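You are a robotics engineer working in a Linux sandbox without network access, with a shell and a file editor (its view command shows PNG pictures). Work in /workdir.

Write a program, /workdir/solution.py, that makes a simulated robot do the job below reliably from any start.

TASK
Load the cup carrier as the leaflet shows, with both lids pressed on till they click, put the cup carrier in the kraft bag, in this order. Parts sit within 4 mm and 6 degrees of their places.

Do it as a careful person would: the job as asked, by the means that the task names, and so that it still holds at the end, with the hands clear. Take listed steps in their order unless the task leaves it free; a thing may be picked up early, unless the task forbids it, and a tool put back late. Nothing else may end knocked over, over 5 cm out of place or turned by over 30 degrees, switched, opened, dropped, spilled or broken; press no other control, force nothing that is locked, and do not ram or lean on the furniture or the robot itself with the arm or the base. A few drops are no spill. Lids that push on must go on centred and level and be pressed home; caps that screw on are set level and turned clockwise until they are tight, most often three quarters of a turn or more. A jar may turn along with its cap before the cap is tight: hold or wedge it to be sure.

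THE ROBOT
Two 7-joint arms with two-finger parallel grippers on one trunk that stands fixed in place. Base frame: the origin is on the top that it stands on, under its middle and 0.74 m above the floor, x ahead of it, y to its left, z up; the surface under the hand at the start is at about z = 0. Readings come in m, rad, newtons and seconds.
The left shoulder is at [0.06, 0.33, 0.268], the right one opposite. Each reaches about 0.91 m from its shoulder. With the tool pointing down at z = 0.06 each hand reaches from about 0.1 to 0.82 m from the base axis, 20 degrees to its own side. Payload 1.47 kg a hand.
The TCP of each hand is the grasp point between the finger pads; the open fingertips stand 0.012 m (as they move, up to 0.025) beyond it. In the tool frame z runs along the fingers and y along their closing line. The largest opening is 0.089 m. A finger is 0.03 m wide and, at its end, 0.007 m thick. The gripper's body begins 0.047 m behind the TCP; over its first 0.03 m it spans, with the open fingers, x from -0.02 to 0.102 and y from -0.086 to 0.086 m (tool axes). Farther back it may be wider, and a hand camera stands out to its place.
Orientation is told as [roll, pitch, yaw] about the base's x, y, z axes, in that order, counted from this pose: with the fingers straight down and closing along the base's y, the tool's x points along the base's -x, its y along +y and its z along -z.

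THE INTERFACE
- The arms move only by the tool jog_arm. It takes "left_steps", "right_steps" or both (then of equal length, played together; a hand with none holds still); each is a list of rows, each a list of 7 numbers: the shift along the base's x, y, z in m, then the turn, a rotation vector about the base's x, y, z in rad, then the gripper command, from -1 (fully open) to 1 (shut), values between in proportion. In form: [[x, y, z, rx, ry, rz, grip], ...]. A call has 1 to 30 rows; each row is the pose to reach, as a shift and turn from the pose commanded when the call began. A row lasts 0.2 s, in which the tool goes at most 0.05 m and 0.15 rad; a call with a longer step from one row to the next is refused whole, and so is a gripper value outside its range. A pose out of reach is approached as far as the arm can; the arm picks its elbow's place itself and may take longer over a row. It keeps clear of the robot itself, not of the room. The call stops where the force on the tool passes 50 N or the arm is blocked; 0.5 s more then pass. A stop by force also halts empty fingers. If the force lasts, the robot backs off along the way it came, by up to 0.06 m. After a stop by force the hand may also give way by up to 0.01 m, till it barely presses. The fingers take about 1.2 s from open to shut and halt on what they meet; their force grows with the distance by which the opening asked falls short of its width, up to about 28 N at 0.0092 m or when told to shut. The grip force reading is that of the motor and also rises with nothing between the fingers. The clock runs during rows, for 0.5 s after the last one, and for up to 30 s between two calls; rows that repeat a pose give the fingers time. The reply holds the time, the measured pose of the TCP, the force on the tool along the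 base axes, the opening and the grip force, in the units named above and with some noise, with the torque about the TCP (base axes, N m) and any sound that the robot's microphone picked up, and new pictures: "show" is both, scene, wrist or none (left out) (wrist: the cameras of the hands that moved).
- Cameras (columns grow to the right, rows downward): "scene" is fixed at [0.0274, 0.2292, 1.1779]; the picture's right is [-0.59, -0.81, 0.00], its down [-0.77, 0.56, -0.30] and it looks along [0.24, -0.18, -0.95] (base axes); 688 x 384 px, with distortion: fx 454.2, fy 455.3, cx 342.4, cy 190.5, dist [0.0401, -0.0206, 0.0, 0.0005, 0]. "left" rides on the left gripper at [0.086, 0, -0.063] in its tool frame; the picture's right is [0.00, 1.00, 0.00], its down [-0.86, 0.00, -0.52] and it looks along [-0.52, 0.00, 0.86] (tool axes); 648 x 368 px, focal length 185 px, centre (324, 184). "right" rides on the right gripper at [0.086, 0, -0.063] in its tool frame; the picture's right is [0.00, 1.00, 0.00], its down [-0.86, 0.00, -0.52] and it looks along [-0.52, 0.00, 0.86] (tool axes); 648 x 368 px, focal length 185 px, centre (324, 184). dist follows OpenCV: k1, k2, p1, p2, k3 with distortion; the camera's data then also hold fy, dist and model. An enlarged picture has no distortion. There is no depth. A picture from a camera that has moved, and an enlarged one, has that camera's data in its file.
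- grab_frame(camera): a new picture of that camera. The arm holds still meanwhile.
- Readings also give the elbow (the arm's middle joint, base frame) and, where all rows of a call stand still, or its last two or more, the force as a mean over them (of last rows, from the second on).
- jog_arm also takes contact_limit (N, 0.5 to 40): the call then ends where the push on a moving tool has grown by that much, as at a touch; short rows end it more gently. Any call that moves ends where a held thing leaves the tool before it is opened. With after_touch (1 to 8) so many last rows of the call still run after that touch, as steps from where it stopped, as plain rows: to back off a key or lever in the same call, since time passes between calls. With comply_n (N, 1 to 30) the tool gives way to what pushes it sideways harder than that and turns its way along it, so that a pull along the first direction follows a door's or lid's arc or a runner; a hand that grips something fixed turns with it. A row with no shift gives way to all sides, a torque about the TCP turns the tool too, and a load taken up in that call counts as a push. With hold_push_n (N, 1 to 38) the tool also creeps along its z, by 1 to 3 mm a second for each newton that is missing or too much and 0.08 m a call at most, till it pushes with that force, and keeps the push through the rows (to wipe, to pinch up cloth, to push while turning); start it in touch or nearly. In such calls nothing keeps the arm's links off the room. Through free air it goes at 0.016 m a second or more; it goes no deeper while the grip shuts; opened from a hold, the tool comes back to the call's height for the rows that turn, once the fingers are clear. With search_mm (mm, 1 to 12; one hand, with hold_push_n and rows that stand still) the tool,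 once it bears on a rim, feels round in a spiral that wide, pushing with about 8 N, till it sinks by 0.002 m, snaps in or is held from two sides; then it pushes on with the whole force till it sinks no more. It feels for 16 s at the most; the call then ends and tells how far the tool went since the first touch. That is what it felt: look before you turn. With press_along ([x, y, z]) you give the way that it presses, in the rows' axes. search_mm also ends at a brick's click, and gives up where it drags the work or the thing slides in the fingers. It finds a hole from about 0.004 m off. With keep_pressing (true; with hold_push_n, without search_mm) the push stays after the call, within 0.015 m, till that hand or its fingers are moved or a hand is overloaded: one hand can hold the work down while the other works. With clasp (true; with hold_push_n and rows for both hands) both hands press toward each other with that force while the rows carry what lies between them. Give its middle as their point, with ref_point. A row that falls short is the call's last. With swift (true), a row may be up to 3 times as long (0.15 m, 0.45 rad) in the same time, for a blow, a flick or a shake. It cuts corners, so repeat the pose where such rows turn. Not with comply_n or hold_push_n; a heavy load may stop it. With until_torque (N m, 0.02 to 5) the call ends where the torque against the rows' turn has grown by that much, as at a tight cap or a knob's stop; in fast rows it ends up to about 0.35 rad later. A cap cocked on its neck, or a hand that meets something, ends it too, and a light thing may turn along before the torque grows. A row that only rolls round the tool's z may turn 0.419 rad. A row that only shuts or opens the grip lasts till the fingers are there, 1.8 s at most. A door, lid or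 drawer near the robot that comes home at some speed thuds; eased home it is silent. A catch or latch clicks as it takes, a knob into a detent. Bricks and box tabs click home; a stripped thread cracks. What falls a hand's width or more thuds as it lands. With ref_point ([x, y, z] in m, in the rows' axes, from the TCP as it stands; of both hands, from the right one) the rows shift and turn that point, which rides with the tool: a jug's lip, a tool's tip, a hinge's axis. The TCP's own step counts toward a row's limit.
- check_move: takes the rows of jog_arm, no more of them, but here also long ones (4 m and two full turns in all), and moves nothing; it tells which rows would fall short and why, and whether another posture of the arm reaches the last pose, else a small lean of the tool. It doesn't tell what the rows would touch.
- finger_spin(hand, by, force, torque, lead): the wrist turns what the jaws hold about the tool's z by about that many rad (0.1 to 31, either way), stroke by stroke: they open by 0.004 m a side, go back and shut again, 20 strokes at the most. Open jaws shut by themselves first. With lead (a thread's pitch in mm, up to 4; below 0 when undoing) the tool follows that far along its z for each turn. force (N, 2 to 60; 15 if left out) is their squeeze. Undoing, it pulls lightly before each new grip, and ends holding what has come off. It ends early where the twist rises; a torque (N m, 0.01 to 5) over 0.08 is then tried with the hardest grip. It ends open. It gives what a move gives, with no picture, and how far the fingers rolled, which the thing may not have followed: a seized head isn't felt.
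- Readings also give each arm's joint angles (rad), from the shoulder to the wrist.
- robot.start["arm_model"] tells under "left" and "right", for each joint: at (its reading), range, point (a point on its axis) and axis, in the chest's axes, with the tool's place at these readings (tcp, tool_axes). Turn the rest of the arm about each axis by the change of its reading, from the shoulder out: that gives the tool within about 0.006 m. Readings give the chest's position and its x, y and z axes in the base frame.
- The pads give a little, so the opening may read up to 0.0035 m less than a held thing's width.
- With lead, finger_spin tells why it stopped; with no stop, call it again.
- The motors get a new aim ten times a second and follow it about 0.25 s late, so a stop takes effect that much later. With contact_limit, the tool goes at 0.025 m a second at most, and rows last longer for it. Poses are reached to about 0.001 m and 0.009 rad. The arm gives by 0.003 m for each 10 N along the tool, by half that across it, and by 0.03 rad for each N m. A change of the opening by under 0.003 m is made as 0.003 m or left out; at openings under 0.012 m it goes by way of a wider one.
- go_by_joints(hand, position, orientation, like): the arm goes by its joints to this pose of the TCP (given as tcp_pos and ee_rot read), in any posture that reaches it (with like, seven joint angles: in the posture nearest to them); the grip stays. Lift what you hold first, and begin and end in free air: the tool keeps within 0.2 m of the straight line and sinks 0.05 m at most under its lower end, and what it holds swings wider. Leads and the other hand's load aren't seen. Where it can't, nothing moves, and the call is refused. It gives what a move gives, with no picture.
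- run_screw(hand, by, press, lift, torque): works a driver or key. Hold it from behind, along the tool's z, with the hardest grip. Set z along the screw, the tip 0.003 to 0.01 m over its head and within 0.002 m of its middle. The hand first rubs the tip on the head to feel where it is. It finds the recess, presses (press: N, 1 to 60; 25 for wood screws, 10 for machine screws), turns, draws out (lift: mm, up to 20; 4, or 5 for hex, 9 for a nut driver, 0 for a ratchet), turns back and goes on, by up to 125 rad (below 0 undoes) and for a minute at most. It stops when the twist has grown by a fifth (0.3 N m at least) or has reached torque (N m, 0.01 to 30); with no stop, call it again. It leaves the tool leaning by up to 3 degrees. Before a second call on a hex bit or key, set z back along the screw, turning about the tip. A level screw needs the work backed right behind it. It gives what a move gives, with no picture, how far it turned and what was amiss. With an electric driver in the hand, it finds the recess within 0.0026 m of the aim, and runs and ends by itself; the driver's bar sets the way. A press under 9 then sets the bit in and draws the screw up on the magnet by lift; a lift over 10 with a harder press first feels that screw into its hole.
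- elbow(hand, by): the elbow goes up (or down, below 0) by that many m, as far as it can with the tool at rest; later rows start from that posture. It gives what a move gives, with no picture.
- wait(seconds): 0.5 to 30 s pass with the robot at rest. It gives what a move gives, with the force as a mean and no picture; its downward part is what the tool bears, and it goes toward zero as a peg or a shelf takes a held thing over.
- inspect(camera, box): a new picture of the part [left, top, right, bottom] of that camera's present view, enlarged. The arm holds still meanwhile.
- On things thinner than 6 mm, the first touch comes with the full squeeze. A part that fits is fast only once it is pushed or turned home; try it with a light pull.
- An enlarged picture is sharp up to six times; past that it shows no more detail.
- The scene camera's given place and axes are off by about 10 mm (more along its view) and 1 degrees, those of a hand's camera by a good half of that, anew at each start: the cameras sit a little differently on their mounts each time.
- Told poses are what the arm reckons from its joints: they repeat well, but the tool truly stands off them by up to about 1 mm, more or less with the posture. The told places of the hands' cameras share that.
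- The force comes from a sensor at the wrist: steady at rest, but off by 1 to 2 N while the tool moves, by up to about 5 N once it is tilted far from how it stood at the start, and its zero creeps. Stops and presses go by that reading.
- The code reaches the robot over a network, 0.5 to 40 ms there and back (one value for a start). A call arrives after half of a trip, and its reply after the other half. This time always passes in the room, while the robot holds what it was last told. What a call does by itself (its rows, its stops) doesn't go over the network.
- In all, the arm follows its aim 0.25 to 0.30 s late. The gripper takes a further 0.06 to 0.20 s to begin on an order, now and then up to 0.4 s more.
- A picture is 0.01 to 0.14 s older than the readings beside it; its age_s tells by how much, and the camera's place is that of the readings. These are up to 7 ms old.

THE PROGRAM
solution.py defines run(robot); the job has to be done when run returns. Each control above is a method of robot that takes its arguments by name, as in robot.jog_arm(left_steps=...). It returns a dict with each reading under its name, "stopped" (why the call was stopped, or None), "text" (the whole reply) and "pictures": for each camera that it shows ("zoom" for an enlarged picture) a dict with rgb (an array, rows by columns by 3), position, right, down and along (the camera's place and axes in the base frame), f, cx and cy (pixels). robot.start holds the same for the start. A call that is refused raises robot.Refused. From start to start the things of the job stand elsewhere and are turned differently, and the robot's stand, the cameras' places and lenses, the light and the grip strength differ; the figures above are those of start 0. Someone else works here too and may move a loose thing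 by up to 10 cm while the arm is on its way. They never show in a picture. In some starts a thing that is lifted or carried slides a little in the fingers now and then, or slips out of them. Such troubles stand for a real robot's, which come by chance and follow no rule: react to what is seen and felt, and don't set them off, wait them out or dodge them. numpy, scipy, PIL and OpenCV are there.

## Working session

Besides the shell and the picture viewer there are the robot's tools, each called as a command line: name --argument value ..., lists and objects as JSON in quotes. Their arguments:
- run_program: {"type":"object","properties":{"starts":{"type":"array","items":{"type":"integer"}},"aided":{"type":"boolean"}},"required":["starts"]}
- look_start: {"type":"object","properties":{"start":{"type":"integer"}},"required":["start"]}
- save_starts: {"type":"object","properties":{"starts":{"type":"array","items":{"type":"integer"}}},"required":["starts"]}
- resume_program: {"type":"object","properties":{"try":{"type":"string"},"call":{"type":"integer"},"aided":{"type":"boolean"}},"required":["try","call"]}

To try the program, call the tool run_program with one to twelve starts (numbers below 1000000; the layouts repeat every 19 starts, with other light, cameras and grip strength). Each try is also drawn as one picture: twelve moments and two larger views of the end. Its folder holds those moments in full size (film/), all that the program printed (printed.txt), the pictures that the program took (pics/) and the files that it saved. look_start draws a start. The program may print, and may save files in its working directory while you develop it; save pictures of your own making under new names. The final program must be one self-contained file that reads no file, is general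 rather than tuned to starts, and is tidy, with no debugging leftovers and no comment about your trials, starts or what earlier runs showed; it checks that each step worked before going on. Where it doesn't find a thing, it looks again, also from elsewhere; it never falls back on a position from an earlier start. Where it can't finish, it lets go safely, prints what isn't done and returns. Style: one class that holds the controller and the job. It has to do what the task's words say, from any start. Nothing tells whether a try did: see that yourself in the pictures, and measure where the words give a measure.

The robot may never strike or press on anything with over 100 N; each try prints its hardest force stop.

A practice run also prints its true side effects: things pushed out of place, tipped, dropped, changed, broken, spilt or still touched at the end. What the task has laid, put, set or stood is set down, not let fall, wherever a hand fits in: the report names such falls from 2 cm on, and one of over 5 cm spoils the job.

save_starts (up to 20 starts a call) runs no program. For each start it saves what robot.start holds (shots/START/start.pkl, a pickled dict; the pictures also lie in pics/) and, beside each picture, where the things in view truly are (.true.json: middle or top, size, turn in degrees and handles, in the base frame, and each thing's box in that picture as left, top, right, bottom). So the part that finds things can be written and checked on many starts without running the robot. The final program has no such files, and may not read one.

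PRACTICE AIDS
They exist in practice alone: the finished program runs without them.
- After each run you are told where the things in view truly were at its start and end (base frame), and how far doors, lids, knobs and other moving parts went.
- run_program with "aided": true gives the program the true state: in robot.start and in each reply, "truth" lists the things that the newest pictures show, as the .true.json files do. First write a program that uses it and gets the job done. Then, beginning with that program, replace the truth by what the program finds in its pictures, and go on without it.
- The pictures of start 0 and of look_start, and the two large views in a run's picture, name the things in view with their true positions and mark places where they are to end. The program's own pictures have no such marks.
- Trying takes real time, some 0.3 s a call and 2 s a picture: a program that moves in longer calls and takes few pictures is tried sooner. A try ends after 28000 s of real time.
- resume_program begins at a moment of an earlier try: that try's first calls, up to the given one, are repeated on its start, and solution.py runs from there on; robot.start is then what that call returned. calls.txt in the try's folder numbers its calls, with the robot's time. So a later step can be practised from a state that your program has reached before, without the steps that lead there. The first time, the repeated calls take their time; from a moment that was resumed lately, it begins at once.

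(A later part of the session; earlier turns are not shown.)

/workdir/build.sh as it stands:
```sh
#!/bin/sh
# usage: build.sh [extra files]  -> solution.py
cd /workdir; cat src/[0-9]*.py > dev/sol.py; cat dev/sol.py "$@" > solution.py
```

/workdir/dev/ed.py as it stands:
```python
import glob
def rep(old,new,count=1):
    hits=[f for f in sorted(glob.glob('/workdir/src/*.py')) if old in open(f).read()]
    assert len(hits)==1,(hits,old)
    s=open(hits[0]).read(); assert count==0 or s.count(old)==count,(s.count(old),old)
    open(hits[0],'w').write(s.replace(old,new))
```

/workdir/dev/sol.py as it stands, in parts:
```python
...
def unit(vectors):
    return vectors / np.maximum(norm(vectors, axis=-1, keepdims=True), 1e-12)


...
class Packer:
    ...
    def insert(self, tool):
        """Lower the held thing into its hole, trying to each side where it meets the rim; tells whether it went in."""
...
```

run_program --starts '[181,191,185,194]' --aided true

```text
start 181: the program ran to its end; ended at 875 s after 733 calls; force stops 0; side effects: none; picture: runs/097_start181/film.png
truly, at the start (base frame, m): cup carrier middle [0.189, -0.148, 0.089], turned 74.0 degrees; black tea cup middle [0.345, -0.001, 0.058], turned 6.0 degrees; syrup vial middle [0.166, 0.313, 0.035], turned 154.0 degrees; green tea cup middle [0.413, 0.236, 0.058], turned 28.0 degrees; syrup vial middle [0.106, 0.05, 0.035], turned 164.0 degrees; paper-wrapped straw middle [0.293, 0.249, 0.08], turned -85.0 degrees; paper-wrapped straw middle [0.243, 0.245, 0.08], turned -85.0 degrees; napkin bundle middle [0.168, 0.238, 0.05], turned -175.0 degrees; sip lid middle [0.326, 0.11, 0.01], turned 15.0 degrees; sip lid middle [0.396, 0.383, 0.01], turned -28.0 degrees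; kraft bag middle [0.259, -0.41, 0.075]
truly, at the end (base frame, m): cup carrier middle [0.268, -0.41, 0.089], turned -90.0 degrees; black tea cup middle [0.25, -0.358, 0.07], turned 48.0 degrees; syrup vial middle [0.305, -0.362, 0.047], turned 169.0 degrees; green tea cup middle [0.25, -0.463, 0.07], turned 44.0 degrees; syrup vial middle [0.305, -0.46, 0.047], turned 73.0 degrees; paper-wrapped straw middle [0.305, -0.33, 0.087], turned -90.0 degrees; paper-wrapped straw middle [0.305, -0.49, 0.087], turned 45.0 degrees; napkin bundle middle [0.306, -0.411, 0.057], turned -90.0 degrees; sip lid middle [0.25, -0.358, 0.132], turned 76.0 degrees; sip lid middle [0.25, -0.463, 0.132], turned 2.0 degrees; kraft bag middle [0.257, -0.411, 0.071]
r2 dz0 ok 41 calls (64, 4) | r0 dz2.4 ok 8 calls (64, 1) | r3 dz0 ok 32 calls (64, 0) | r1.5 dz2.4 FAIL 54 calls (71, 1) | r0 dz4 ok 8 calls (64, 1)
r2 dz0 ok 14 calls (64, 1) | r0 dz2.4 ok 8 calls (63, 1) | r3 dz0 ok 41 calls (64, 1) | r1.5 dz2.4 ok 8 calls (64, 0) | r0 dz4 ok 8 calls (64, 1)
find again bag 646

start 191: the program ran to its end; ended at 849 s after 698 calls; force stops 0; side effects: none; picture: runs/097_start191/film.png
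truly, at the start (base frame, m): cup carrier middle [0.315, -0.249, 0.089], turned -103.0 degrees; black tea cup middle [0.352, -0.047, 0.058], turned 69.0 degrees; syrup vial middle [0.094, 0.166, 0.035], turned -49.0 degrees; green tea cup middle [0.244, 0.286, 0.058], turned -59.0 degrees; syrup vial middle [0.365, 0.191, 0.035], turned -105.0 degrees; paper-wrapped straw middle [0.423, 0.115, 0.08], turned -84.0 degrees; paper-wrapped straw middle [0.373, 0.109, 0.08], turned -84.0 degrees; napkin bundle middle [0.298, 0.101, 0.05], turned -174.0 degrees; sip lid middle [0.075, -0.171, 0.01], turned 110.0 degrees; sip lid middle [0.24, -0.079, 0.01], turned 123.0 degrees; kraft bag middle [0.259, -0.51, 0.075]; straw stand middle [0.348, 0.107, 0.02], turned -174.0 degrees
truly, at the end (base frame, m): cup carrier middle [0.267, -0.51, 0.089], turned -90.0 degrees; black tea cup middle [0.251, -0.459, 0.07], turned 26.0 degrees; syrup vial middle [0.304, -0.559, 0.047], turned -19.0 degrees; green tea cup middle [0.25, -0.563, 0.07], turned 176.0 degrees; syrup vial middle [0.305, -0.461, 0.047], turned -95.0 degrees; paper-wrapped straw middle [0.303, -0.59, 0.087], turned -15.0 degrees; paper-wrapped straw middle [0.303, -0.43, 0.087], turned -90.0 degrees; napkin bundle middle [0.305, -0.51, 0.057], turned 90.0 degrees; sip lid middle [0.251, -0.459, 0.132], turned -10.0 degrees; sip lid middle [0.249, -0.563, 0.132], turned 69.0 degrees; kraft bag middle [0.259, -0.51, 0.07]
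r2 dz0 ok 14 calls (63, 0) | r0 dz2.4 ok 8 calls (64, 0) | r3 dz0 ok 14 calls (64, 0) | r1.5 dz2.4 FAIL 54 calls (71, 1) | r0 dz4 ok 8 calls (64, 0)
r2 dz0 ok 14 calls (64, 0) | r0 dz2.4 ok 8 calls (64, 0) | r3 dz0 ok 23 calls (63, 1) | r1.5 dz2.4 ok 14 calls (64, 0) | r0 dz4 ok 50 calls (67, 1)
find again bag 638

start 185: the program ran to its end; ended at 881 s after 737 calls; force stops 0; side effects: none; picture: runs/097_start185/film.png
truly, at the start (base frame, m): cup carrier middle [0.147, -0.124, 0.089], turned -70.0 degrees; black tea cup middle [0.356, -0.148, 0.058], turned -57.0 degrees; syrup vial middle [0.409, 0.314, 0.035], turned 92.0 degrees; green tea cup middle [0.4, 0.098, 0.058], turned -91.0 degrees; syrup vial middle [0.158, 0.175, 0.035], turned 84.0 degrees; paper-wrapped straw middle [0.346, 0.248, 0.08], turned -88.0 degrees; paper-wrapped straw middle [0.296, 0.246, 0.08], turned -88.0 degrees; napkin bundle middle [0.221, 0.244, 0.05], turned -178.0 degrees; sip lid middle [0.24, 0.091, 0.01], turned -64.0 degrees; sip lid middle [0.242, 0.346, 0.01], turned -102.0 degrees; kraft bag middle [0.259, -0.41, 0.075]
truly, at the end (base frame, m): cup carrier middle [0.268, -0.41, 0.089], turned -90.0 degrees; black tea cup middle [0.251, -0.359, 0.07], turned -87.0 degrees; syrup vial middle [0.304, -0.46, 0.047], turned 32.0 degrees; green tea cup middle [0.25, -0.463, 0.07], turned -63.0 degrees; syrup vial middle [0.304, -0.362, 0.047], turned -157.0 degrees; paper-wrapped straw middle [0.304, -0.49, 0.087], turned -165.0 degrees; paper-wrapped straw middle [0.306, -0.329, 0.087], turned -105.0 degrees; napkin bundle middle [0.304, -0.411, 0.057], turned -90.0 degrees; sip lid middle [0.25, -0.463, 0.132], turned -154.0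 degrees; sip lid middle [0.251, -0.359, 0.132], turned -132.0 degrees; kraft bag middle [0.257, -0.41, 0.075]
r2 dz0 ok 32 calls (63, 1) | r0 dz2.4 ok 8 calls (64, 0) | r3 dz0 ok 41 calls (63, 1) | r1.5 dz2.4 ok 8 calls (64, 0) | r0 dz4 ok 8 calls (64, 0)
r2 dz0 ok 32 calls (65, 1) | r0 dz2.4 ok 8 calls (64, 0) | r3 dz0 ok 50 calls (65, 1) | r1.5 dz2.4 ok 41 calls (64, 1) | r0 dz4 ok 8 calls (64, 0)
find again bag 662

start 194: the program ran to its end; ended at 803 s after 633 calls; force stops 0; side effects: none; picture: runs/097_start194/film.png
truly, at the start (base frame, m): cup carrier middle [0.37, -0.136, 0.089], turned 51.0 degrees; black tea cup middle [0.064, -0.073, 0.058], turned -42.0 degrees; syrup vial middle [0.12, 0.086, 0.035], turned 19.0 degrees; green tea cup middle [0.211, -0.102, 0.058], turned -24.0 degrees; syrup vial middle [0.24, 0.066, 0.035], turned -78.0 degrees; paper-wrapped straw middle [0.043, 0.172, 0.08], turned -60.0 degrees; paper-wrapped straw middle [0.0, 0.147, 0.08], turned -60.0 degrees; napkin bundle middle [-0.064, 0.109, 0.05], turned -150.0 degrees; sip lid middle [0.292, -0.006, 0.01], turned -129.0 degrees; sip lid middle [0.158, 0.19, 0.01], turned -42.0 degrees; kraft bag middle [0.473, -0.319, 0.075]; leaflet middle [0.415, 0.233, 0.133], turned -43.0 degrees
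truly, at the end (base frame, m): cup carrier middle [0.48, -0.314, 0.089], turned -45.0 degrees; black tea cup middle [0.432, -0.289, 0.07], turned 169.0 degrees; syrup vial middle [0.471, -0.253, 0.047], turned -131.0 degrees; green tea cup middle [0.506, -0.363, 0.07], turned -171.0 degrees; syrup vial middle [0.541, -0.323, 0.047], turned -33.0 degrees; paper-wrapped straw middle [0.449, -0.232, 0.087], turned -135.0 degrees; paper-wrapped straw middle [0.563, -0.344, 0.087], turned -30.0 degrees; napkin bundle middle [0.507, -0.288, 0.057], turned 135.0 degrees; sip lid middle [0.432, -0.289, 0.132], turned 66.0 degrees; sip lid middle [0.506, -0.363, 0.132], turned 63.0 degrees; kraft bag middle [0.471, -0.321, 0.07]
shifted carrier 175
r2 dz0 ok 5 calls (64, 0) | r0 dz2.4 ok 8 calls (64, 0) | r3 dz0 ok 23 calls (64, 1) | r1.5 dz2.4 FAIL 1 calls (68, 1) | r0 dz4 ok 8 calls (64, 1)
r2 dz0 ok 14 calls (63, 1) | r0 dz2.4 ok 8 calls (64, 1) | r3 dz0 FAIL 54 calls (71, 2) | r1.5 dz2.4 ok 23 calls (63, 1) | r0 dz4 ok 8 calls (64, 1)
find again bag 573
```

```bash
cd /workdir && python - <<'E'
import sys; sys.path.insert(0,'dev')
from ed import rep
rep('0.001 * unit(caught[:2])','0.0015 * unit(caught[:2])')
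E
./build.sh dev/trace.py /tmp/x7.py
```

```text
(no output)
```

run_program --starts '[181,191,185,194]' --aided true

```text
start 181: the program ran to its end; ended at 1150 s after 859 calls; force stops 0; side effects: none; picture: runs/098_start181/film.png
truly, at the start (base frame, m): cup carrier middle [0.189, -0.148, 0.089], turned 74.0 degrees; black tea cup middle [0.345, -0.001, 0.058], turned 6.0 degrees; syrup vial middle [0.166, 0.313, 0.035], turned 154.0 degrees; green tea cup middle [0.413, 0.236, 0.058], turned 28.0 degrees; syrup vial middle [0.106, 0.05, 0.035], turned 164.0 degrees; paper-wrapped straw middle [0.293, 0.249, 0.08], turned -85.0 degrees; paper-wrapped straw middle [0.243, 0.245, 0.08], turned -85.0 degrees; napkin bundle middle [0.168, 0.238, 0.05], turned -175.0 degrees; sip lid middle [0.326, 0.11, 0.01], turned 15.0 degrees; sip lid middle [0.396, 0.383, 0.01], turned -28.0 degrees; kraft bag middle [0.259, -0.41, 0.075]
truly, at the end (base frame, m): cup carrier middle [0.271, -0.41, 0.089], turned -90.0 degrees; black tea cup middle [0.252, -0.357, 0.07], turned -118.0 degrees; syrup vial middle [0.307, -0.361, 0.047], turned 169.0 degrees; green tea cup middle [0.253, -0.463, 0.07], turned 46.0 degrees; syrup vial middle [0.307, -0.459, 0.047], turned 74.0 degrees; paper-wrapped straw middle [0.306, -0.33, 0.087], turned -45.0 degrees; paper-wrapped straw middle [0.307, -0.49, 0.087], turned 90.0 degrees; napkin bundle middle [0.309, -0.41, 0.057], turned -89.0 degrees; sip lid middle [0.252, -0.357, 0.132], turned 103.0 degrees; sip lid middle [0.253, -0.463, 0.132], turned 3.0 degrees; kraft bag middle [0.259, -0.409, 0.075]
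find again cup 184
find again lid 213
not in cup 260
find again cup 267
shifted cup 310
find again cup 324
r2 dz0 FAIL 27 calls (72, 3) | r0 dz2.4 ok 8 calls (64, 0) | r3 dz0 ok 14 calls (64, 1) | r1.5 dz2.4 ok 8 calls (64, 0) | r0 dz4 ok 8 calls (64, 0)
r2 dz0 ok 23 calls (64, 0) | r0 dz2.4 ok 8 calls (64, 0) | r3 dz0 ok 32 calls (66, 2) | r1.5 dz2.4 ok 23 calls (64, 1) | r0 dz4 ok 8 calls (64, 1)
find again bag 761

start 191: the program ran to its end; ended at 798 s after 643 calls; force stops 0; side effects: none; picture: runs/098_start191/film.png
truly, at the start (base frame, m): cup carrier middle [0.315, -0.249, 0.089], turned -103.0 degrees; black tea cup middle [0.352, -0.047, 0.058], turned 69.0 degrees; syrup vial middle [0.094, 0.166, 0.035], turned -49.0 degrees; green tea cup middle [0.244, 0.286, 0.058], turned -59.0 degrees; syrup vial middle [0.365, 0.191, 0.035], turned -105.0 degrees; paper-wrapped straw middle [0.423, 0.115, 0.08], turned -84.0 degrees; paper-wrapped straw middle [0.373, 0.109, 0.08], turned -84.0 degrees; napkin bundle middle [0.298, 0.101, 0.05], turned -174.0 degrees; sip lid middle [0.075, -0.171, 0.01], turned 110.0 degrees; sip lid middle [0.24, -0.079, 0.01], turned 123.0 degrees; kraft bag middle [0.259, -0.51, 0.075]; straw stand middle [0.348, 0.107, 0.02], turned -174.0 degrees
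truly, at the end (base frame, m): cup carrier middle [0.267, -0.51, 0.089], turned -91.0 degrees; black tea cup middle [0.251, -0.459, 0.07], turned 23.0 degrees; syrup vial middle [0.302, -0.559, 0.047], turned -20.0 degrees; green tea cup middle [0.25, -0.562, 0.07], turned 178.0 degrees; syrup vial middle [0.304, -0.461, 0.047], turned -105.0 degrees; paper-wrapped straw middle [0.302, -0.591, 0.087], turned -16.0 degrees; paper-wrapped straw middle [0.304, -0.43, 0.087], turned -105.0 degrees; napkin bundle middle [0.304, -0.51, 0.057], turned 90.0 degrees; sip lid middle [0.251, -0.459, 0.132], turned -11.0 degrees; sip lid middle [0.25, -0.562, 0.132], turned 66.0 degrees; kraft bag middle [0.26, -0.507, 0.07]
r2 dz0 ok 14 calls (64, 0) | r0 dz2.4 ok 8 calls (64, 0) | r3 dz0 ok 14 calls (63, 0) | r1.5 dz2.4 ok 41 calls (66, 4) | r0 dz4 ok 8 calls (64, 1)
r2 dz0 ok 14 calls (63, 0) | r0 dz2.4 ok 8 calls (64, 0) | r3 dz0 ok 23 calls (64, 0) | r1.5 dz2.4 ok 14 calls (63, 0) | r0 dz4 FAIL 9 calls (67, 1)
find again bag 583

start 185: the program ran to its end; ended at 880 s after 705 calls; force stops 0; side effects: none; picture: runs/098_start185/film.png
truly, at the start (base frame, m): cup carrier middle [0.147, -0.124, 0.089], turned -70.0 degrees; black tea cup middle [0.356, -0.148, 0.058], turned -57.0 degrees; syrup vial middle [0.409, 0.314, 0.035], turned 92.0 degrees; green tea cup middle [0.4, 0.098, 0.058], turned -91.0 degrees; syrup vial middle [0.158, 0.175, 0.035], turned 84.0 degrees; paper-wrapped straw middle [0.346, 0.248, 0.08], turned -88.0 degrees; paper-wrapped straw middle [0.296, 0.246, 0.08], turned -88.0 degrees; napkin bundle middle [0.221, 0.244, 0.05], turned -178.0 degrees; sip lid middle [0.24, 0.091, 0.01], turned -64.0 degrees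; sip lid middle [0.242, 0.346, 0.01], turned -102.0 degrees; kraft bag middle [0.259, -0.41, 0.075]
truly, at the end (base frame, m): cup carrier middle [0.266, -0.41, 0.089], turned -90.0 degrees; black tea cup middle [0.248, -0.358, 0.07], turned -85.0 degrees; syrup vial middle [0.303, -0.459, 0.047], turned 34.0 degrees; green tea cup middle [0.248, -0.463, 0.07], turned -61.0 degrees; syrup vial middle [0.302, -0.361, 0.047], turned -157.0 degrees; paper-wrapped straw middle [0.302, -0.33, 0.087], turned 59.0 degrees; paper-wrapped straw middle [0.302, -0.491, 0.087], turned -135.0 degrees; napkin bundle middle [0.302, -0.411, 0.057], turned -90.0 degrees; sip lid middle [0.248, -0.463, 0.132], turned 176.0 degrees; sip lid middle [0.248, -0.358, 0.132], turned -132.0 degrees; kraft bag middle [0.258, -0.41, 0.075]
r2 dz0 ok 23 calls (63, 1) | r0 dz2.4 ok 8 calls (64, 0) | r3 dz0 ok 32 calls (64, 1) | r1.5 dz2.4 ok 8 calls (64, 3) | r0 dz4 ok 8 calls (63, 1)
find again lid 383
r2 dz0 ok 14 calls (64, 1) | r0 dz2.4 ok 8 calls (64, 0) | r3 dz0 ok 23 calls (64, 1) | r1.5 dz2.4 FAIL 54 calls (71, 1) | r0 dz4 ok 8 calls (64, 0)
find again bag 641

start 194: the program ran to its end; ended at 845 s after 662 calls; force stops 0; side effects: none; picture: runs/098_start194/film.png
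truly, at the start (base frame, m): cup carrier middle [0.37, -0.136, 0.089], turned 51.0 degrees; black tea cup middle [0.064, -0.073, 0.058], turned -42.0 degrees; syrup vial middle [0.12, 0.086, 0.035], turned 19.0 degrees; green tea cup middle [0.211, -0.102, 0.058], turned -24.0 degrees; syrup vial middle [0.24, 0.066, 0.035], turned -78.0 degrees; paper-wrapped straw middle [0.043, 0.172, 0.08], turned -60.0 degrees; paper-wrapped straw middle [0.0, 0.147, 0.08], turned -60.0 degrees; napkin bundle middle [-0.064, 0.109, 0.05], turned -150.0 degrees; sip lid middle [0.292, -0.006, 0.01], turned -129.0 degrees; sip lid middle [0.158, 0.19, 0.01], turned -42.0 degrees; kraft bag middle [0.473, -0.319, 0.075]; leaflet middle [0.415, 0.233, 0.133], turned -43.0 degrees
truly, at the end (base frame, m): cup carrier middle [0.481, -0.313, 0.089], turned -45.0 degrees; black tea cup middle [0.431, -0.288, 0.07], turned 169.0 degrees; syrup vial middle [0.542, -0.322, 0.047], turned -117.0 degrees; green tea cup middle [0.506, -0.362, 0.07], turned -173.0 degrees; syrup vial middle [0.471, -0.251, 0.047], turned 12.0 degrees; paper-wrapped straw middle [0.449, -0.23, 0.087], turned -135.0 degrees; paper-wrapped straw middle [0.564, -0.343, 0.087], turned -15.0 degrees; napkin bundle middle [0.508, -0.285, 0.057], turned 135.0 degrees; sip lid middle [0.431, -0.288, 0.132], turned 66.0 degrees; sip lid middle [0.506, -0.362, 0.132], turned 63.0 degrees; kraft bag middle [0.472, -0.322, 0.071]
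shifted carrier 222
r2 dz0 ok 23 calls (64, 4) | r0 dz2.4 ok 8 calls (63, 1) | r3 dz0 ok 17 calls (65, 4) | r1.5 dz2.4 ok 8 calls (63, 1) | r0 dz4 ok 8 calls (64, 0)
r2 dz0 ok 14 calls (64, 4) | r0 dz2.4 ok 8 calls (64, 1) | r3 dz0 ok 32 calls (63, 1) | r1.5 dz2.4 ok 8 calls (63, 1) | r0 dz4 ok 8 calls (64, 1)
find again bag 602
```

```bash
cd /workdir && ./build.sh && awk 'length>120' solution.py && wc solution.py && python -c "import ast;ast.parse(open('solution.py').read())" && diff dev/solution_run080.py solution.py
```

```text
  1885  12610 104742 solution.py
299a300
> SUNK = 0.0016
1650,1651c1651,1652
<     def press_on(self, tool):
<         """Ease the held lid over the rim that it meets at this tool pose and press it; tells whether it clicked.
---
>     def ease_on(self, seat):
>         """Ease the held lid over the rim of its cup; tells whether it has sunk in, as a centred one does for a few mm.
1653c1654
<         A lid that is centred sinks freely for a few mm. Else the torque tells on which side it has caught.
---
>         Where it seems not to, it may have slid in the fingers. Else the torque tells on which side it has caught.
1655,1656c1656,1664
<         hand, rim, self.clicked = self.working, tool[2, 3], False
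<         for _ in range(8):
---
>         hand, lid, aim, first = self.working, self.held, seat.frame, self.tool(self.working)
> 
>         def height():
>             return lid.frame[2, 3] + 0.03 * lean(inv(aim) @ lid.frame)
> 
>         for _ in range(6):
>             tool = aim @ self.way.tool
>             if norm(turn_between(first, tool)) > 0.1:
>                 break
1659c1667
<                 return self.clicked
---
>                 break
1664,1670c1672,1684
<             reached = self.tool(hand)[:3, 3]
<             if reached[2] < rim - 0.0019 or self.clicked:
<                 break
<             caught = reached + np.cross(force, torque) / max(force @ force, 1) - self.held.frame[:3, 3]
<             rim, tool[:2, 3] = max(rim, reached[2]), reached[:2] + 0.001 * unit(caught[:2])
<             self.jog(hand, [(0, 0, 0.007, 0, 0, 0)])
<         else:
---
>             if height() > aim[2, 3] - SUNK:
>                 self.measure_grasp(self.look())
>             if height() < aim[2, 3] - SUNK or self.clicked:
>                 return True
>             caught = self.tool(hand)[:3, 3] + np.cross(force, torque) / max(force @ force, 1) - lid.frame[:3, 3]
>             aim[:3, 3] = *(lid.frame[:2, 3] + 0.0015 * unit(caught[:2])), max(aim[2, 3], height())
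>             self.jog(hand, [(0, 0, 0.008, 0, 0, 0)])
>         return self.clicked
> 
>     def press_on(self, seat):
>         """Press the held lid on its cup, harder if need be, and take the force off again; tells whether it clicked."""
>         hand, free, self.clicked = self.working, self.felt(), False
>         if not self.ease_on(seat):
1673c1687
<             if not self.clicked and self.tool(hand)[2, 3] > rim - 0.012:
---
>             if not self.clicked and (self.tool(hand) @ inv(self.way.tool))[2, 3] > seat.frame[2, 3] - 0.012:
1698c1712
<         if not (self.press_on if pressed else self.insert if seat.socketed else self.lower)(tool):
---
>         if not (self.press_on(seat) if pressed else self.insert(tool) if seat.socketed else self.lower(tool)):
```

```bash
cd /workdir && cat solution.py | sed -n 1,420p
```

```text
"""Load the cup carrier as the leaflet shows, then put it in the kraft bag.

The hand cameras are calibrated on the scene, every thing is found by its edges, and each part is
measured again before it is gripped, in the fingers and over its place. One arm works at a time
while the other is parked behind the table. Lengths are in m, angles in rad, poses are 4 x 4
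matrices, and the frame of a thing has its origin under the middle of its foot.
"""
import heapq
import warnings
from collections import Counter
from contextlib import contextmanager, suppress
from itertools import combinations, islice, product
from types import SimpleNamespace

import cv2
import numpy as np
from numpy.linalg import inv, norm
from scipy.ndimage import gaussian_filter1d, maximum_filter
from scipy.optimize import least_squares
from scipy.spatial import Delaunay
from scipy.spatial.distance import cdist
from scipy.spatial.transform import Rotation

warnings.filterwarnings("ignore", "Gimbal lock")

X, Y, Z = np.eye(3)
DOWN = np.diag([-1.0, 1.0, -1.0, 1.0])
SIDE = {"left": 1, "right": -1}
OTHER = {"left": "right", "right": "left"}
OPEN = 0.089
RELEASE = 0.011
GIVE = 0.0006
TIGHT, ROOMY = 0.1, 0.17


# ---------------------------------------------------------------------------------- geometry

def pose(shift=(0, 0, 0), turn=(0, 0, 0)):
    """The pose made of a shift and a rotation vector."""
    matrix = np.eye(4)
    matrix[:3, :3] = Rotation.from_rotvec(np.array(turn, float)).as_matrix()
    matrix[:3, 3] = shift
    return matrix


def moved(frame, points):
    """Points taken out of a frame; for a stack of frames, out of each."""
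    if frame.ndim > 2:
        return points @ np.swapaxes(frame[:, :3, :3], 1, 2) + frame[:, None, :3, 3]
    return points @ frame[:3, :3].T + frame[:3, 3]


def turn_between(start, end):
    """The rotation vector, in base axes, that takes one pose's axes to another's."""
    return Rotation.from_matrix(end[..., :3, :3] @ np.swapaxes(start[..., :3, :3], -1, -2)).as_rotvec()


def lean(frame):
    return np.arccos(np.clip(frame[..., 2, 2], -1, 1))


def spacing(one, two):
    """How far apart two frames stand, seen from above."""
    return norm(one[..., :2, 3] - two[:2, 3], axis=-1)


def about(point, turn):
    """The turn about a point, as a pose."""
    return pose(point, turn) @ pose(-np.array(point))


def steadied(frame, pivot, slight=0.15):
    """A frame with a slight lean taken out by a turn about one of its own points."""
    if lean(frame) > slight:
        return frame
    yaw = np.arctan2(frame[1, 0] - frame[0, 1], frame[0, 0] + frame[1, 1])
    return pose(moved(frame, pivot), Z * yaw) @ pose(-pivot)


def unit(vectors):
    return vectors / np.maximum(norm(vectors, axis=-1, keepdims=True), 1e-12)


def eased(count):
    """Shares of a way, from 0 to 1 in so many steps, that begin and end slowly."""
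    return (1 - np.cos(np.linspace(0, np.pi, count + 1))) / 2


def block(x, y, z, corner=0.0):
    """A solid spanning these ranges, its upright edges rounded: (pose, half sizes, corner radius)."""
    spans = np.array([x, y, z], float)
    return pose(spans.mean(1)), np.abs(spans[:, 1] - spans[:, 0]) / 2, corner


def post(radius, low, high, x=0.0):
    return block((x - radius, x + radius), (-radius, radius), (low, high), radius)


def placed(frame, solids):
    return [(frame @ at, half, corner) for at, half, corner in solids]


def distance(points, solids):
    """Signed distance from points to the nearest of the solids."""
    nearest = np.full(points.shape[:-1], 1.0)
    for at, half, corner in solids:
        x, y, z = np.moveaxis(np.abs((points - at[:3, 3]) @ at[:3, :3]) - half + [corner, corner, 0], -1, 0)
        side = np.hypot(np.maximum(x, 0), np.maximum(y, 0)) + np.minimum(np.maximum(x, y), 0) - corner
        gap = np.hypot(np.maximum(side, 0), np.maximum(z, 0)) + np.minimum(np.maximum(side, z), 0)
        nearest = np.minimum(nearest, gap)
    return nearest


def hidden(points, eye, solids, grown):
    """Which points the solids, grown by so much, hide from the eye."""
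    result = np.zeros(len(points), bool)
    for at, half, corner in solids:
        start, half = (eye - at[:3, 3]) @ at[:3, :3], np.maximum(half + grown, 3e-4)
        ray = (points - eye) @ at[:3, :3] + 1e-12
        cuts = np.sort([(half - start) / ray, (-half - start) / ray], 0)
        enter, leave = np.maximum(cuts[0].max(1), 0), np.minimum(cuts[1].min(1), 1)
        if corner and abs(corner + grown - half[0]) < 1e-6:
            nearest = np.clip(-ray[:, :2] @ start[:2] / (ray[:, :2] ** 2).sum(1), enter, leave)
            leave[np.hypot(*(start + nearest[:, None] * ray)[:, :2].T) > half[0]] = -1
        result |= enter < leave
    return result


def skin(solids, pitch):
    """Points spread over the surfaces of solids."""
    clouds = []
    for at, half, corner in solids:
        grid = np.stack(np.meshgrid(*[np.linspace(-h, h, int(2 * h / pitch) + 2) for h in half]), -1).reshape(-1, 3)
        grid = grid[(np.abs(grid) > half - 1e-9).any(1)]
        core = np.clip(grid[:, :2], corner - half[:2], half[:2] - corner)
        out = grid[:, :2] - core
        grid[:, :2] = core + unit(out) * np.minimum(norm(out, axis=1, keepdims=True), corner)
        clouds.append(moved(at, grid))
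    return np.vstack(clouds)


def beads(start, end, radius):
    """Spheres (x, y, z, radius) that fill a capsule."""
    count = int(norm(np.subtract(end, start)) / (0.8 * radius)) + 2
    return np.c_[np.linspace(start, end, count), np.full(count, radius)]


# ---------------------------------------------------------------------------------- the robot's shape

# Capsules of the left arm with all joints at zero, from its shoulder: (joints before it, from, to, radius).
LINKS = (
    (0, (0, 0, -0.25), (0, 0, -0.11), 0.052),
    (0, (0, 0, -0.21), (0, 0, -0.2), 0.069),
    (0, (-0.05, 0, -0.245), (-0.09, 0, -0.245), 0.025),
    (1, (0, 0, -0.11), (0, 0, 0), 0.049),
    (2, (0, -0.066, 0), (0, -0.066, 0.1), 0.05),
    (2, (0, -0.03, 0.1), (0, 0, 0.11), 0.048),
    (2, (0, 0, 0.14), (0, 0, 0.2), 0.047),
    (3, (0, 0, 0.23), (0.0525, -0.025, 0.293), 0.047),
    (4, (0.0525, 0.02, 0.293), (0.0525, 0.068, 0.293), 0.046),
    (4, (0.03, 0.068, 0.32), (-0.025, 0.06, 0.38), 0.044),
    (4, (-0.025, 0, 0.38), (-0.025, 0, 0.47), 0.041),
    (5, (-0.025, 0.02, 0.5), (-0.025, 0.065, 0.56), 0.036),
    (5, (-0.025, 0.065, 0.59), (-0.025, 0.06, 0.635), 0.04),
    (6, (-0.025, 0, 0.635), (-0.101, 0, 0.64), 0.044),
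    (6, (-0.101, 0, 0.67), (-0.101, 0, 0.72), 0.04),
)
MAST = np.vstack([beads((0, 0, 0.1), (-0.19, 0, 0.77), 0.027), beads((-0.13, 0, 0.09), (0.005, 0, 0.09), 0.037),
                  beads((-0.01, 0, 0.02), (-0.01, 0, 0.04), 0.047),
                  beads((-0.13, -0.04, 0.8), (-0.13, 0.04, 0.8), 0.07)])
HAND_BODY = [block((-0.026, 0.035), (-0.053, 0.053), (-0.083, -0.047), 0.012),
             block((-0.038, 0.038), (-0.053, 0.053), (-0.175, -0.083), 0.025),
             block((-0.058, -0.03), (-0.016, 0.016), (-0.125, -0.08)), post(0.039, -0.25, -0.175)]
HAND_CAMERA = [block((0.072, 0.112), (-0.017, 0.017), (-0.102, -0.06)),
               block((0.035, 0.08), (-0.008, 0.008), (-0.13, -0.088))]
HAND_SKIN = skin(HAND_BODY + HAND_CAMERA, 0.012)


def fingertip(opening):
    """How far the fingertips stand beyond the TCP."""
    return np.sqrt(0.0547 ** 2 - (opening / 2 - 0.0095) ** 2) - 0.03


def fingers(opening):
    tip, pad = fingertip(opening), opening / 2
    steps = ((0.016, 0.007, tip, tip - 0.008), (0.016, 0.0145, tip - 0.008, tip - 0.046),
             (0.014, 0.028, tip - 0.046, tip - 0.058), (0.014, 0.052 - 0.09 * opening, tip - 0.058, -0.085))
    return [block((-wide, wide), (side * pad, side * (pad + thick)), (front, back))
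            for side in (1, -1) for wide, thick, front, back in steps]


def hand_beads(opening):
    """A coarse cover of the hand by spheres, in the tool frame."""
    tip, pad = fingertip(opening), opening / 2
    parts = [beads((-0.04, 0, -0.1), (0.093, 0, -0.082), 0.024)]
    for side in (1, -1):
        parts += [beads((0.004, side * 0.02, -0.075), (0, side * 0.014, -0.14), 0.037),
                  beads((0, side * (pad + 0.004), tip - 0.014), (0, side * (pad + 0.006), tip - 0.045), 0.016),
                  beads((0, side * (pad + 0.018), tip - 0.06), (0, side * (pad + 0.03), -0.065), 0.017)]
    return np.vstack(parts)

# ---------------------------------------------------------------------------------- the things

BOARD = pose((0, -0.0965, 0.0095), X * 1.005)
SOLIDS = {
    "vial": [post(0.011, 0, 0.07)],
    "napkin": [block((-0.025, 0.025), (-0.007, 0.007), (0, 0.09))],
    "cup": [post(0.024, 0, 0.04), post(0.027, 0.04, 0.085), post(0.03, 0.085, 0.115)],
    "lid": [post(0.0325, 0, 0.008), post(0.026, 0.008, 0.02)],
    "straw": [post(0.005, 0, 0.15)],
    "stand": [block((-0.095, 0.095), (-0.0275, 0.0275), (0, 0.04))],
    "carrier": [block((-0.097, 0.097), (-0.057, 0.057), (0, 0.05)),
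                block((-0.003, 0.003), (-0.049, 0.021), (0.05, 0.177))],
    "bag": [block((side * 0.088, side * 0.095), (-0.137, 0.137), (0, 0.16)) for side in (1, -1)]
           + [block((-0.095, 0.095), (side * 0.128, side * 0.137), (0, 0.16)) for side in (1, -1)],
    "leaflet": placed(BOARD, [block((-0.21, 0.21), (0, 0.297), (-0.16, 0))]),
}
OVER_BAG = [block((-0.095, 0.19), (-0.065, 0.065), (0.15, 0.27))]
# The near handle leans over the opening and the far one outward: a hand that gets under either hooks it.
HANDLES = [block((-0.095, 0.005), (-0.05, 0.05), (0.16, 0.29)),
           *placed(pose((0.092, 0, 0.16), Y * 0.72), [block((-0.004, 0.08), (-0.056, 0.056), (0, 0.137))])]
# Eased upright by the carrier, the near handle is stiff from above.
PARTED_HANDLES = [block((-0.095, -0.05), (-0.05, 0.05), (0.16, 0.29)),
                  block((0.16, 0.19), (-0.056, 0.056), (0.16, 0.27))]
WALL = block((-2, 2), (0.08, 1), (-1, 2))
# Until the wall has been seen, the arms stay inside the nearest places where it could stand.
UNSEEN = [solid for side, nearest in ((1, 0.31), (0, 0.62), (-1, 0.31))
          for solid in placed(pose((0.06, 0.33 * side, 0), Z * side * np.pi / 4),
                              [block((nearest, 1), (-2, 2), (-1, 2))])]
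TABLE = block((-2, 2), (-2, 2), (-1, 0))
SKINS = {kind: skin(solids, 0.02) for kind, solids in SOLIDS.items()}
BEADS = {"vial": beads(Z * 0.008, Z * 0.06, 0.013), "straw": beads(Z * 0.006, Z * 0.145, 0.008),
         "cup": beads(Z * 0.02, Z * 0.09, 0.032), "lid": beads(Z * 0.01, Z * 0.011, 0.033),
         "napkin": np.vstack([beads((x, 0, 0.01), (x, 0, 0.08), 0.016) for x in (-0.014, 0.014)]),
         "carrier": np.vstack([beads((-0.075, y, z), (0.075, y, z), 0.027)
                               for y in (-0.034, 0.034) for z in (0.025, 0.075, 0.125)])}
ROUND = np.array([pose(turn=Z * yaw) for yaw in np.radians(np.arange(0, 360, 15))])
SPINS = {"napkin": ROUND[::12], "carrier": ROUND[:1]}
# The lengths of the things that look the same from both ends.
REVERSIBLE = {"napkin": 0.09, "straw": 0.15}


def holds(point, depth, width, spread, cost, turns=ROUND[:1], tilts=(0, 0.15, 0.3, 0.45, 0.6)):
    """Upright and leaning ways to pinch a thing at a point, the fingers ending so far below it."""
    ways = []
    for turn, tilt in product(turns, np.union1d(tilts, np.negative(tilts))):
        aside = np.clip(0.02 * tilt, -0.008, 0.008)
        bite = (depth - (0.016 - abs(aside)) * np.sin(abs(tilt))) / np.cos(tilt)
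        tool = pose(point) @ turn @ pose(turn=Y * tilt) @ DOWN @ pose((aside, 0, bite - fingertip(width)))
        ways.append(SimpleNamespace(tool=tool, point=np.array(point), width=width, spread=spread,
                                    cost=cost * abs(tilt)))
    return sorted(ways, key=lambda way: way.cost)


def side_holds(kind, heights, depth, width, spread, turn=ROUND[0], edge=0.0):
    """Ways to pinch a thing that lies on its side, on its axis or so far above it."""
    turns = turn @ pose(turn=Y * np.pi / 2) @ ROUND[::12]
    ways = [way for height in heights
            for way in holds((edge, 0, height), depth, width, spread, 0.2, turns, (0, 0.25, 0.5, 0.7, 0.9))
            if distance(moved(way.tool, HAND_SKIN), SOLIDS[kind]).min() > 0.004]
    return sorted(ways, key=lambda way: way.cost)


HOLDS = {
    "vial": holds((0, 0, 0.061), 0.009, 0.022, 0.042, 0.5),
    "napkin": holds((0, 0, 0.083), 0.007, 0.05, 0.064, 0.9, ROUND[6:7], (0, 0.3, 0.6, 0.72, 0.84))
              + holds((0, 0, 0.079), 0.009, 0.014, 0.034, 0.9),
    "cup": holds((0, 0, 0.107), 0.011, 0.059, 0.082, 1),
    "lid": holds((0, 0, 0.015), 0.0052, 0.052, 0.074, 1.3),
    "straw": holds((0, 0, 0.139), 0.009, 0.01, 0.044, 0.7),
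    "carrier": holds((0, -0.014, 0.163), 0.016, 0.006, 0.022, 1, ROUND[6::12]),
}
SIDE_HOLDS = {
    "vial": side_holds("vial", (0.055, 0.035), 0.009, 0.022, 0.038)
            + side_holds("vial", (0.062, 0.01), 0.004, 0.022, 0.029),
    "napkin": side_holds("napkin", (0.07, 0.045), 0.0058, 0.05, 0.06, ROUND[6])
              + side_holds("napkin", (0.08,), 0.001, 0.05, 0.057, ROUND[6])
              + side_holds("napkin", (0.075, 0.05), 0.007, 0.014, 0.024, edge=0.019),
    "lid": holds((0, 0, 0.004), 0.008, 0.065, 0.085, 1, [pose(turn=X * np.pi)]) + HOLDS["lid"],
    "cup": [way for height, width in ((0.075, 0.055), (0.098, 0.058), (0.045, 0.051))
            for way in side_holds("cup", (height,), 0.007, width, width + 0.013)],
    "straw": side_holds("straw", (0.125, 0.1, 0.07), 0.004, 0.01, 0.022)
             + side_holds("straw", (0.14,), 0.004, 0.01, 0.018),
}
PUSHES = holds((0, 0, 0.012), 0.009, 0, 0, 1, tilts=(0, 0.25, 0.55, 0.85))


def headroom(kind, frame):
    """How far a thing has to rise from this frame to pass over all others."""
    return (0.22 if kind == "lid" else 0.19) - moved(frame, SKINS[kind])[:, 2].min()


# The leaflet: the order of the parts and their seats in the carrier, the red cup's first.
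ORDER = ("vial", "napkin", "cup", "lid", "straw", "carrier")
SEATS = {"vial": [(0.049, 0.036, 0.012), (-0.049, 0.036, 0.012)], "napkin": [(0, 0.036, 0.012)],
         "cup": [(-0.0515, -0.0175, 0.012), (0.0515, -0.0175, 0.012)],
         "straw": [(0.08, 0.036, 0.012), (-0.08, 0.036, 0.012)]}
APPROACH = {"vial": 0.046, "napkin": 0.046, "cup": 0.05, "lid": 0.03, "straw": 0.046, "carrier": 0.17}
PLATE = 0.05
SUNK = 0.0016
# The point of a straw about which it tips in its hole.
SOCKET = Z * 0.025
NUDGES = np.vstack([Z * 0, 0.0016 * ROUND[[0, 12, 4, 16, 8, 20], :3, 0]])
# The carrier comes down between the bag's handles and eases the near one aside, its straws turned away from it.
BAG_SEAT = pose((0.012, 0, 0.001), -Z * np.pi / 2)
BAG_ENTRY = np.array([(0.063, 0, 0.29), (0.063, 0, 0.235), (-0.012, 0, 0.265), (0, 0, 0.17), (0, 0, 0.08), (0, 0, 0)])
# Where a lid that has landed upside down passes from hand to hand, and a posture near that of either arm there.
MEETING, LEVEL = (0.25, -0.02, 0.5), (0.5, -1.1, -0.1, 2.7, 1.6, 1.2, 0.3)
STOCK = [("napkin", (0.05, 0, 0.005)), ("straw", (-0.025, 0, 0.005)), ("straw", (-0.075, 0, 0.005))]
COUNTS = {"leaflet": 1, "bag": 1, "carrier": 1, "stand": 1, "cup": 2, "lid": 2, "vial": 2}
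SPOTS = {"right": [(0.3, -0.28), (0.26, -0.06), (0.3, -0.5), (0.42, -0.1), (0.1, -0.58)],
         "left": [(0.26, 0.06), (0.3, 0.28), (0.25, 0.52), (0.08, 0.58), (0.42, 0.2)]}

# ---------------------------------------------------------------------------------- their edges

# An edge point has a place, a tangent, a direction in which its mix of colours (tone) rises, a
# direction from which it can be seen (none for the flank of a round body) and a weight for the
# opposite contrast, which an outline can have. Round things are drawn with their x toward the eye.
EDGE = np.dtype([(name, float, 3) for name in ("point", "tangent", "rise", "facing", "tone")] + [("flip", float)])
WHITE, KRAFT, AMBER = np.array([0, 0.4, 0.6]), np.array([0.4, 0.6, 0]), np.array([0, 1.5, -1.5])
RED = np.array([1, -1, 0])


def edge(point, tangent, rise, facing, tone, flip):
    edges = np.zeros(len(point), EDGE)
    for name, value in zip(EDGE.names, (point, tangent, rise, facing, tone, flip)):
        edges[name] = value
    return edges


def ring(radius, height, tone, centre=(0, 0), side=0, flip=0.0):
    """A level circle with more of the tone inside or above it: all of it, its near (1) or its far side (-1)."""
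    if side:
        angles = np.linspace(-1.3, 1.3, int(8 + radius * 400))
    else:
        angles = np.arange(0, 1, 1 / int(12 + radius * 800)) * 2 * np.pi
    out = np.c_[np.cos(angles), np.sin(angles), 0 * angles] * (side or 1)
    rise, facing = (Z, out) if side > 0 else (-out, Z)
    return edge(radius * out + (*centre, height), np.cross(Z, out), rise, facing, tone, flip)


def beneath(edges):
    """The same edges as seen from below."""
    edges["facing"] = -Z
    return edges


def ends(top, foot, height, top_tone, foot_tone):
    """What a round body with these radii shows of its two ends once it lies on its side."""
    upper = ring(top, height, -top_tone, side=1, flip=0.4)
    upper["facing"] = unit(upper["facing"] - 2 * Z)
    return np.concatenate([upper, beneath(ring(foot, 0, foot_tone, side=-1, flip=0.4))])


def flanks(low, high, tone, flip=0.5):
    """Both outlines of a round body between two (radius, height) pairs."""
    radius, height = np.linspace(low, high, int(3 + (high[1] - low[1]) * 200))[1:-1].T
    slope = (high[0] - low[0]) / (high[1] - low[1])
    return np.concatenate([edge(np.c_[0 * radius, side * radius, height], (0, side * slope, 1), -side * Y,
                                0, tone, flip) for side in (1, -1)])


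def line(start, end, rise, facing, tone, flip=0.0, trim=0.003):
    along = unit(np.subtract(end, start))
    count = int(2 + 55 * norm(np.subtract(end, start)) ** 0.75)
    return edge(np.linspace(start + trim * along, end - trim * along, count), along, rise, facing, tone, flip)


def square(x, y, height, tone, centre=(0, 0), facing=(0, 1), flip=0.0, trim=0.003):
    """A level rectangle with more of the tone inside, seen from a mix of (outside, above)."""
    corners = np.array([(x, y, 0), (-x, y, 0), (-x, -y, 0), (x, -y, 0), (x, y, 0)]) + (*centre, height)
    return np.concatenate([line(start, end, -out, facing[0] * out + facing[1] * Z, tone, flip, trim)
                           for start, end, out in zip(corners, corners[1:], (Y, -X, -Y, X))])


def uprights(x, y, low, high, tone):
    """The upright edges of a thin slab along x, as seen on its faces and, from nearly straight on, on its ends."""
    return np.concatenate([line((end * x, face * y, low), (end * x, face * y, high), rise, facing, tone, 0.5)
                           for end, face in product((1, -1), repeat=2)
                           for rise, facing in ((-end * X, face * Y), (-face * Y, end * X / 8))])


def turned(frame, edges):
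    edges = edges.copy()
    edges["point"] = moved(frame, edges["point"])
    for name in ("tangent", "rise", "facing"):
        edges[name] = edges[name] @ frame[:3, :3].T
    return edges


# The first list of each kind holds the edges that the search looks for, the second those that only sharpen the fit.
CURVES = {
    "vial": ([ring(0.0113, 0.069, WHITE, flip=0.4)],
             [ring(0.0113, 0.0557, WHITE - AMBER, side=1), flanks((0.0113, 0.056), (0.0113, 0.069), WHITE),
              flanks((0.0108, 0), (0.0108, 0.056), AMBER, 0.2), ring(0.0108, 0.0013, AMBER, side=1, flip=0.2),
              ends(0.0113, 0.0108, 0.069, WHITE, AMBER)]),
    "cup": ([ring(0.0303, 0.115, WHITE, flip=0.4), ring(0.0252, 0.115, -WHITE), ring(0.0224, 0.115, WHITE),
             ring(0.0079, 0.115, -WHITE)],
            [ring(0.0285, 0.102, WHITE, side=1), ring(0.0277, 0.0866, -WHITE, side=1),
             ring(0.0263, 0.0594, WHITE, side=1), flanks((0.0263, 0.06), (0.0277, 0.086), WHITE),
             flanks((0.0225, 0), (0.0256, 0.058), -WHITE), ends(0.0303, 0.0225, 0.115, WHITE, -WHITE)]),
    "lid": ([ring(0.0322, 0.0057, WHITE, flip=0.3), ring(0.0038, 0.015, -WHITE, flip=0.4)],
            [ring(0.0322, 0, WHITE, side=1, flip=0.5), ring(0.0249, 0.0197, WHITE, flip=0.5),
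             ring(0.0208, 0.0197, -WHITE, flip=0.5), beneath(ring(0.0325, 0, WHITE, flip=0.3)),
             beneath(ring(0.0038, 0.0145, -WHITE, flip=0.4)),
             beneath(ring(0.0263, 0.0058, -WHITE, side=-1, flip=0.3))]),
    "straw": ([ring(0.0043, 0.15, WHITE, flip=0.4)],
              [ring(0.005, band + side * 0.0039, side * WHITE, side=1) for band in (0.0239, 0.1261) for side in (1, -1)]
              + [flanks((0.005, low), (0.005, high), WHITE) for low, high in ((0, 0.02), (0.028, 0.122), (0.13, 0.15))]
              + [ring(0.0045, 0.001, WHITE, side=1, flip=0.4), ends(0.0045, 0.0045, 0.15, WHITE, WHITE)]),
    "napkin": ([square(0.025, 0.007, 0.0894, WHITE, flip=0.4, trim=0.002)],
               [square(0.025, 0.007, 0.0565, WHITE, facing=(1, 0)), square(0.025, 0.007, 0.0335, -WHITE, facing=(1, 0)),
                square(0.025, 0.007, 0, WHITE, facing=(1, 0), flip=0.4), uprights(0.025, 0.007, 0.056, 0.09, WHITE),
                uprights(0.025, 0.007, 0, 0.0335, WHITE)]),
    "stand": ([square(0.095, 0.0275, 0.0393, KRAFT, trim=0.008)],
              [square(0.095, 0.0275, 0.0005, AMBER, facing=(1, 0), trim=0.008)]),
    "carrier": ([square(0.097, 0.057, 0.0494, KRAFT), square(0.027, 0.009, 0.0494, -KRAFT, (0, 0.036))]
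                + [ring(radius, 0.0494, -KRAFT, (side * x, y)) for side in (1, -1)
                   for x, y, radius in ((0.049, 0.036, 0.0119), (0.08, 0.036, 0.0061), (0.0515, -0.0175, 0.0265))],
                [ring(0.0335, 0.0504, -side * RED, (side * 0.0515, -0.0175)) for side in (1, -1)]
```

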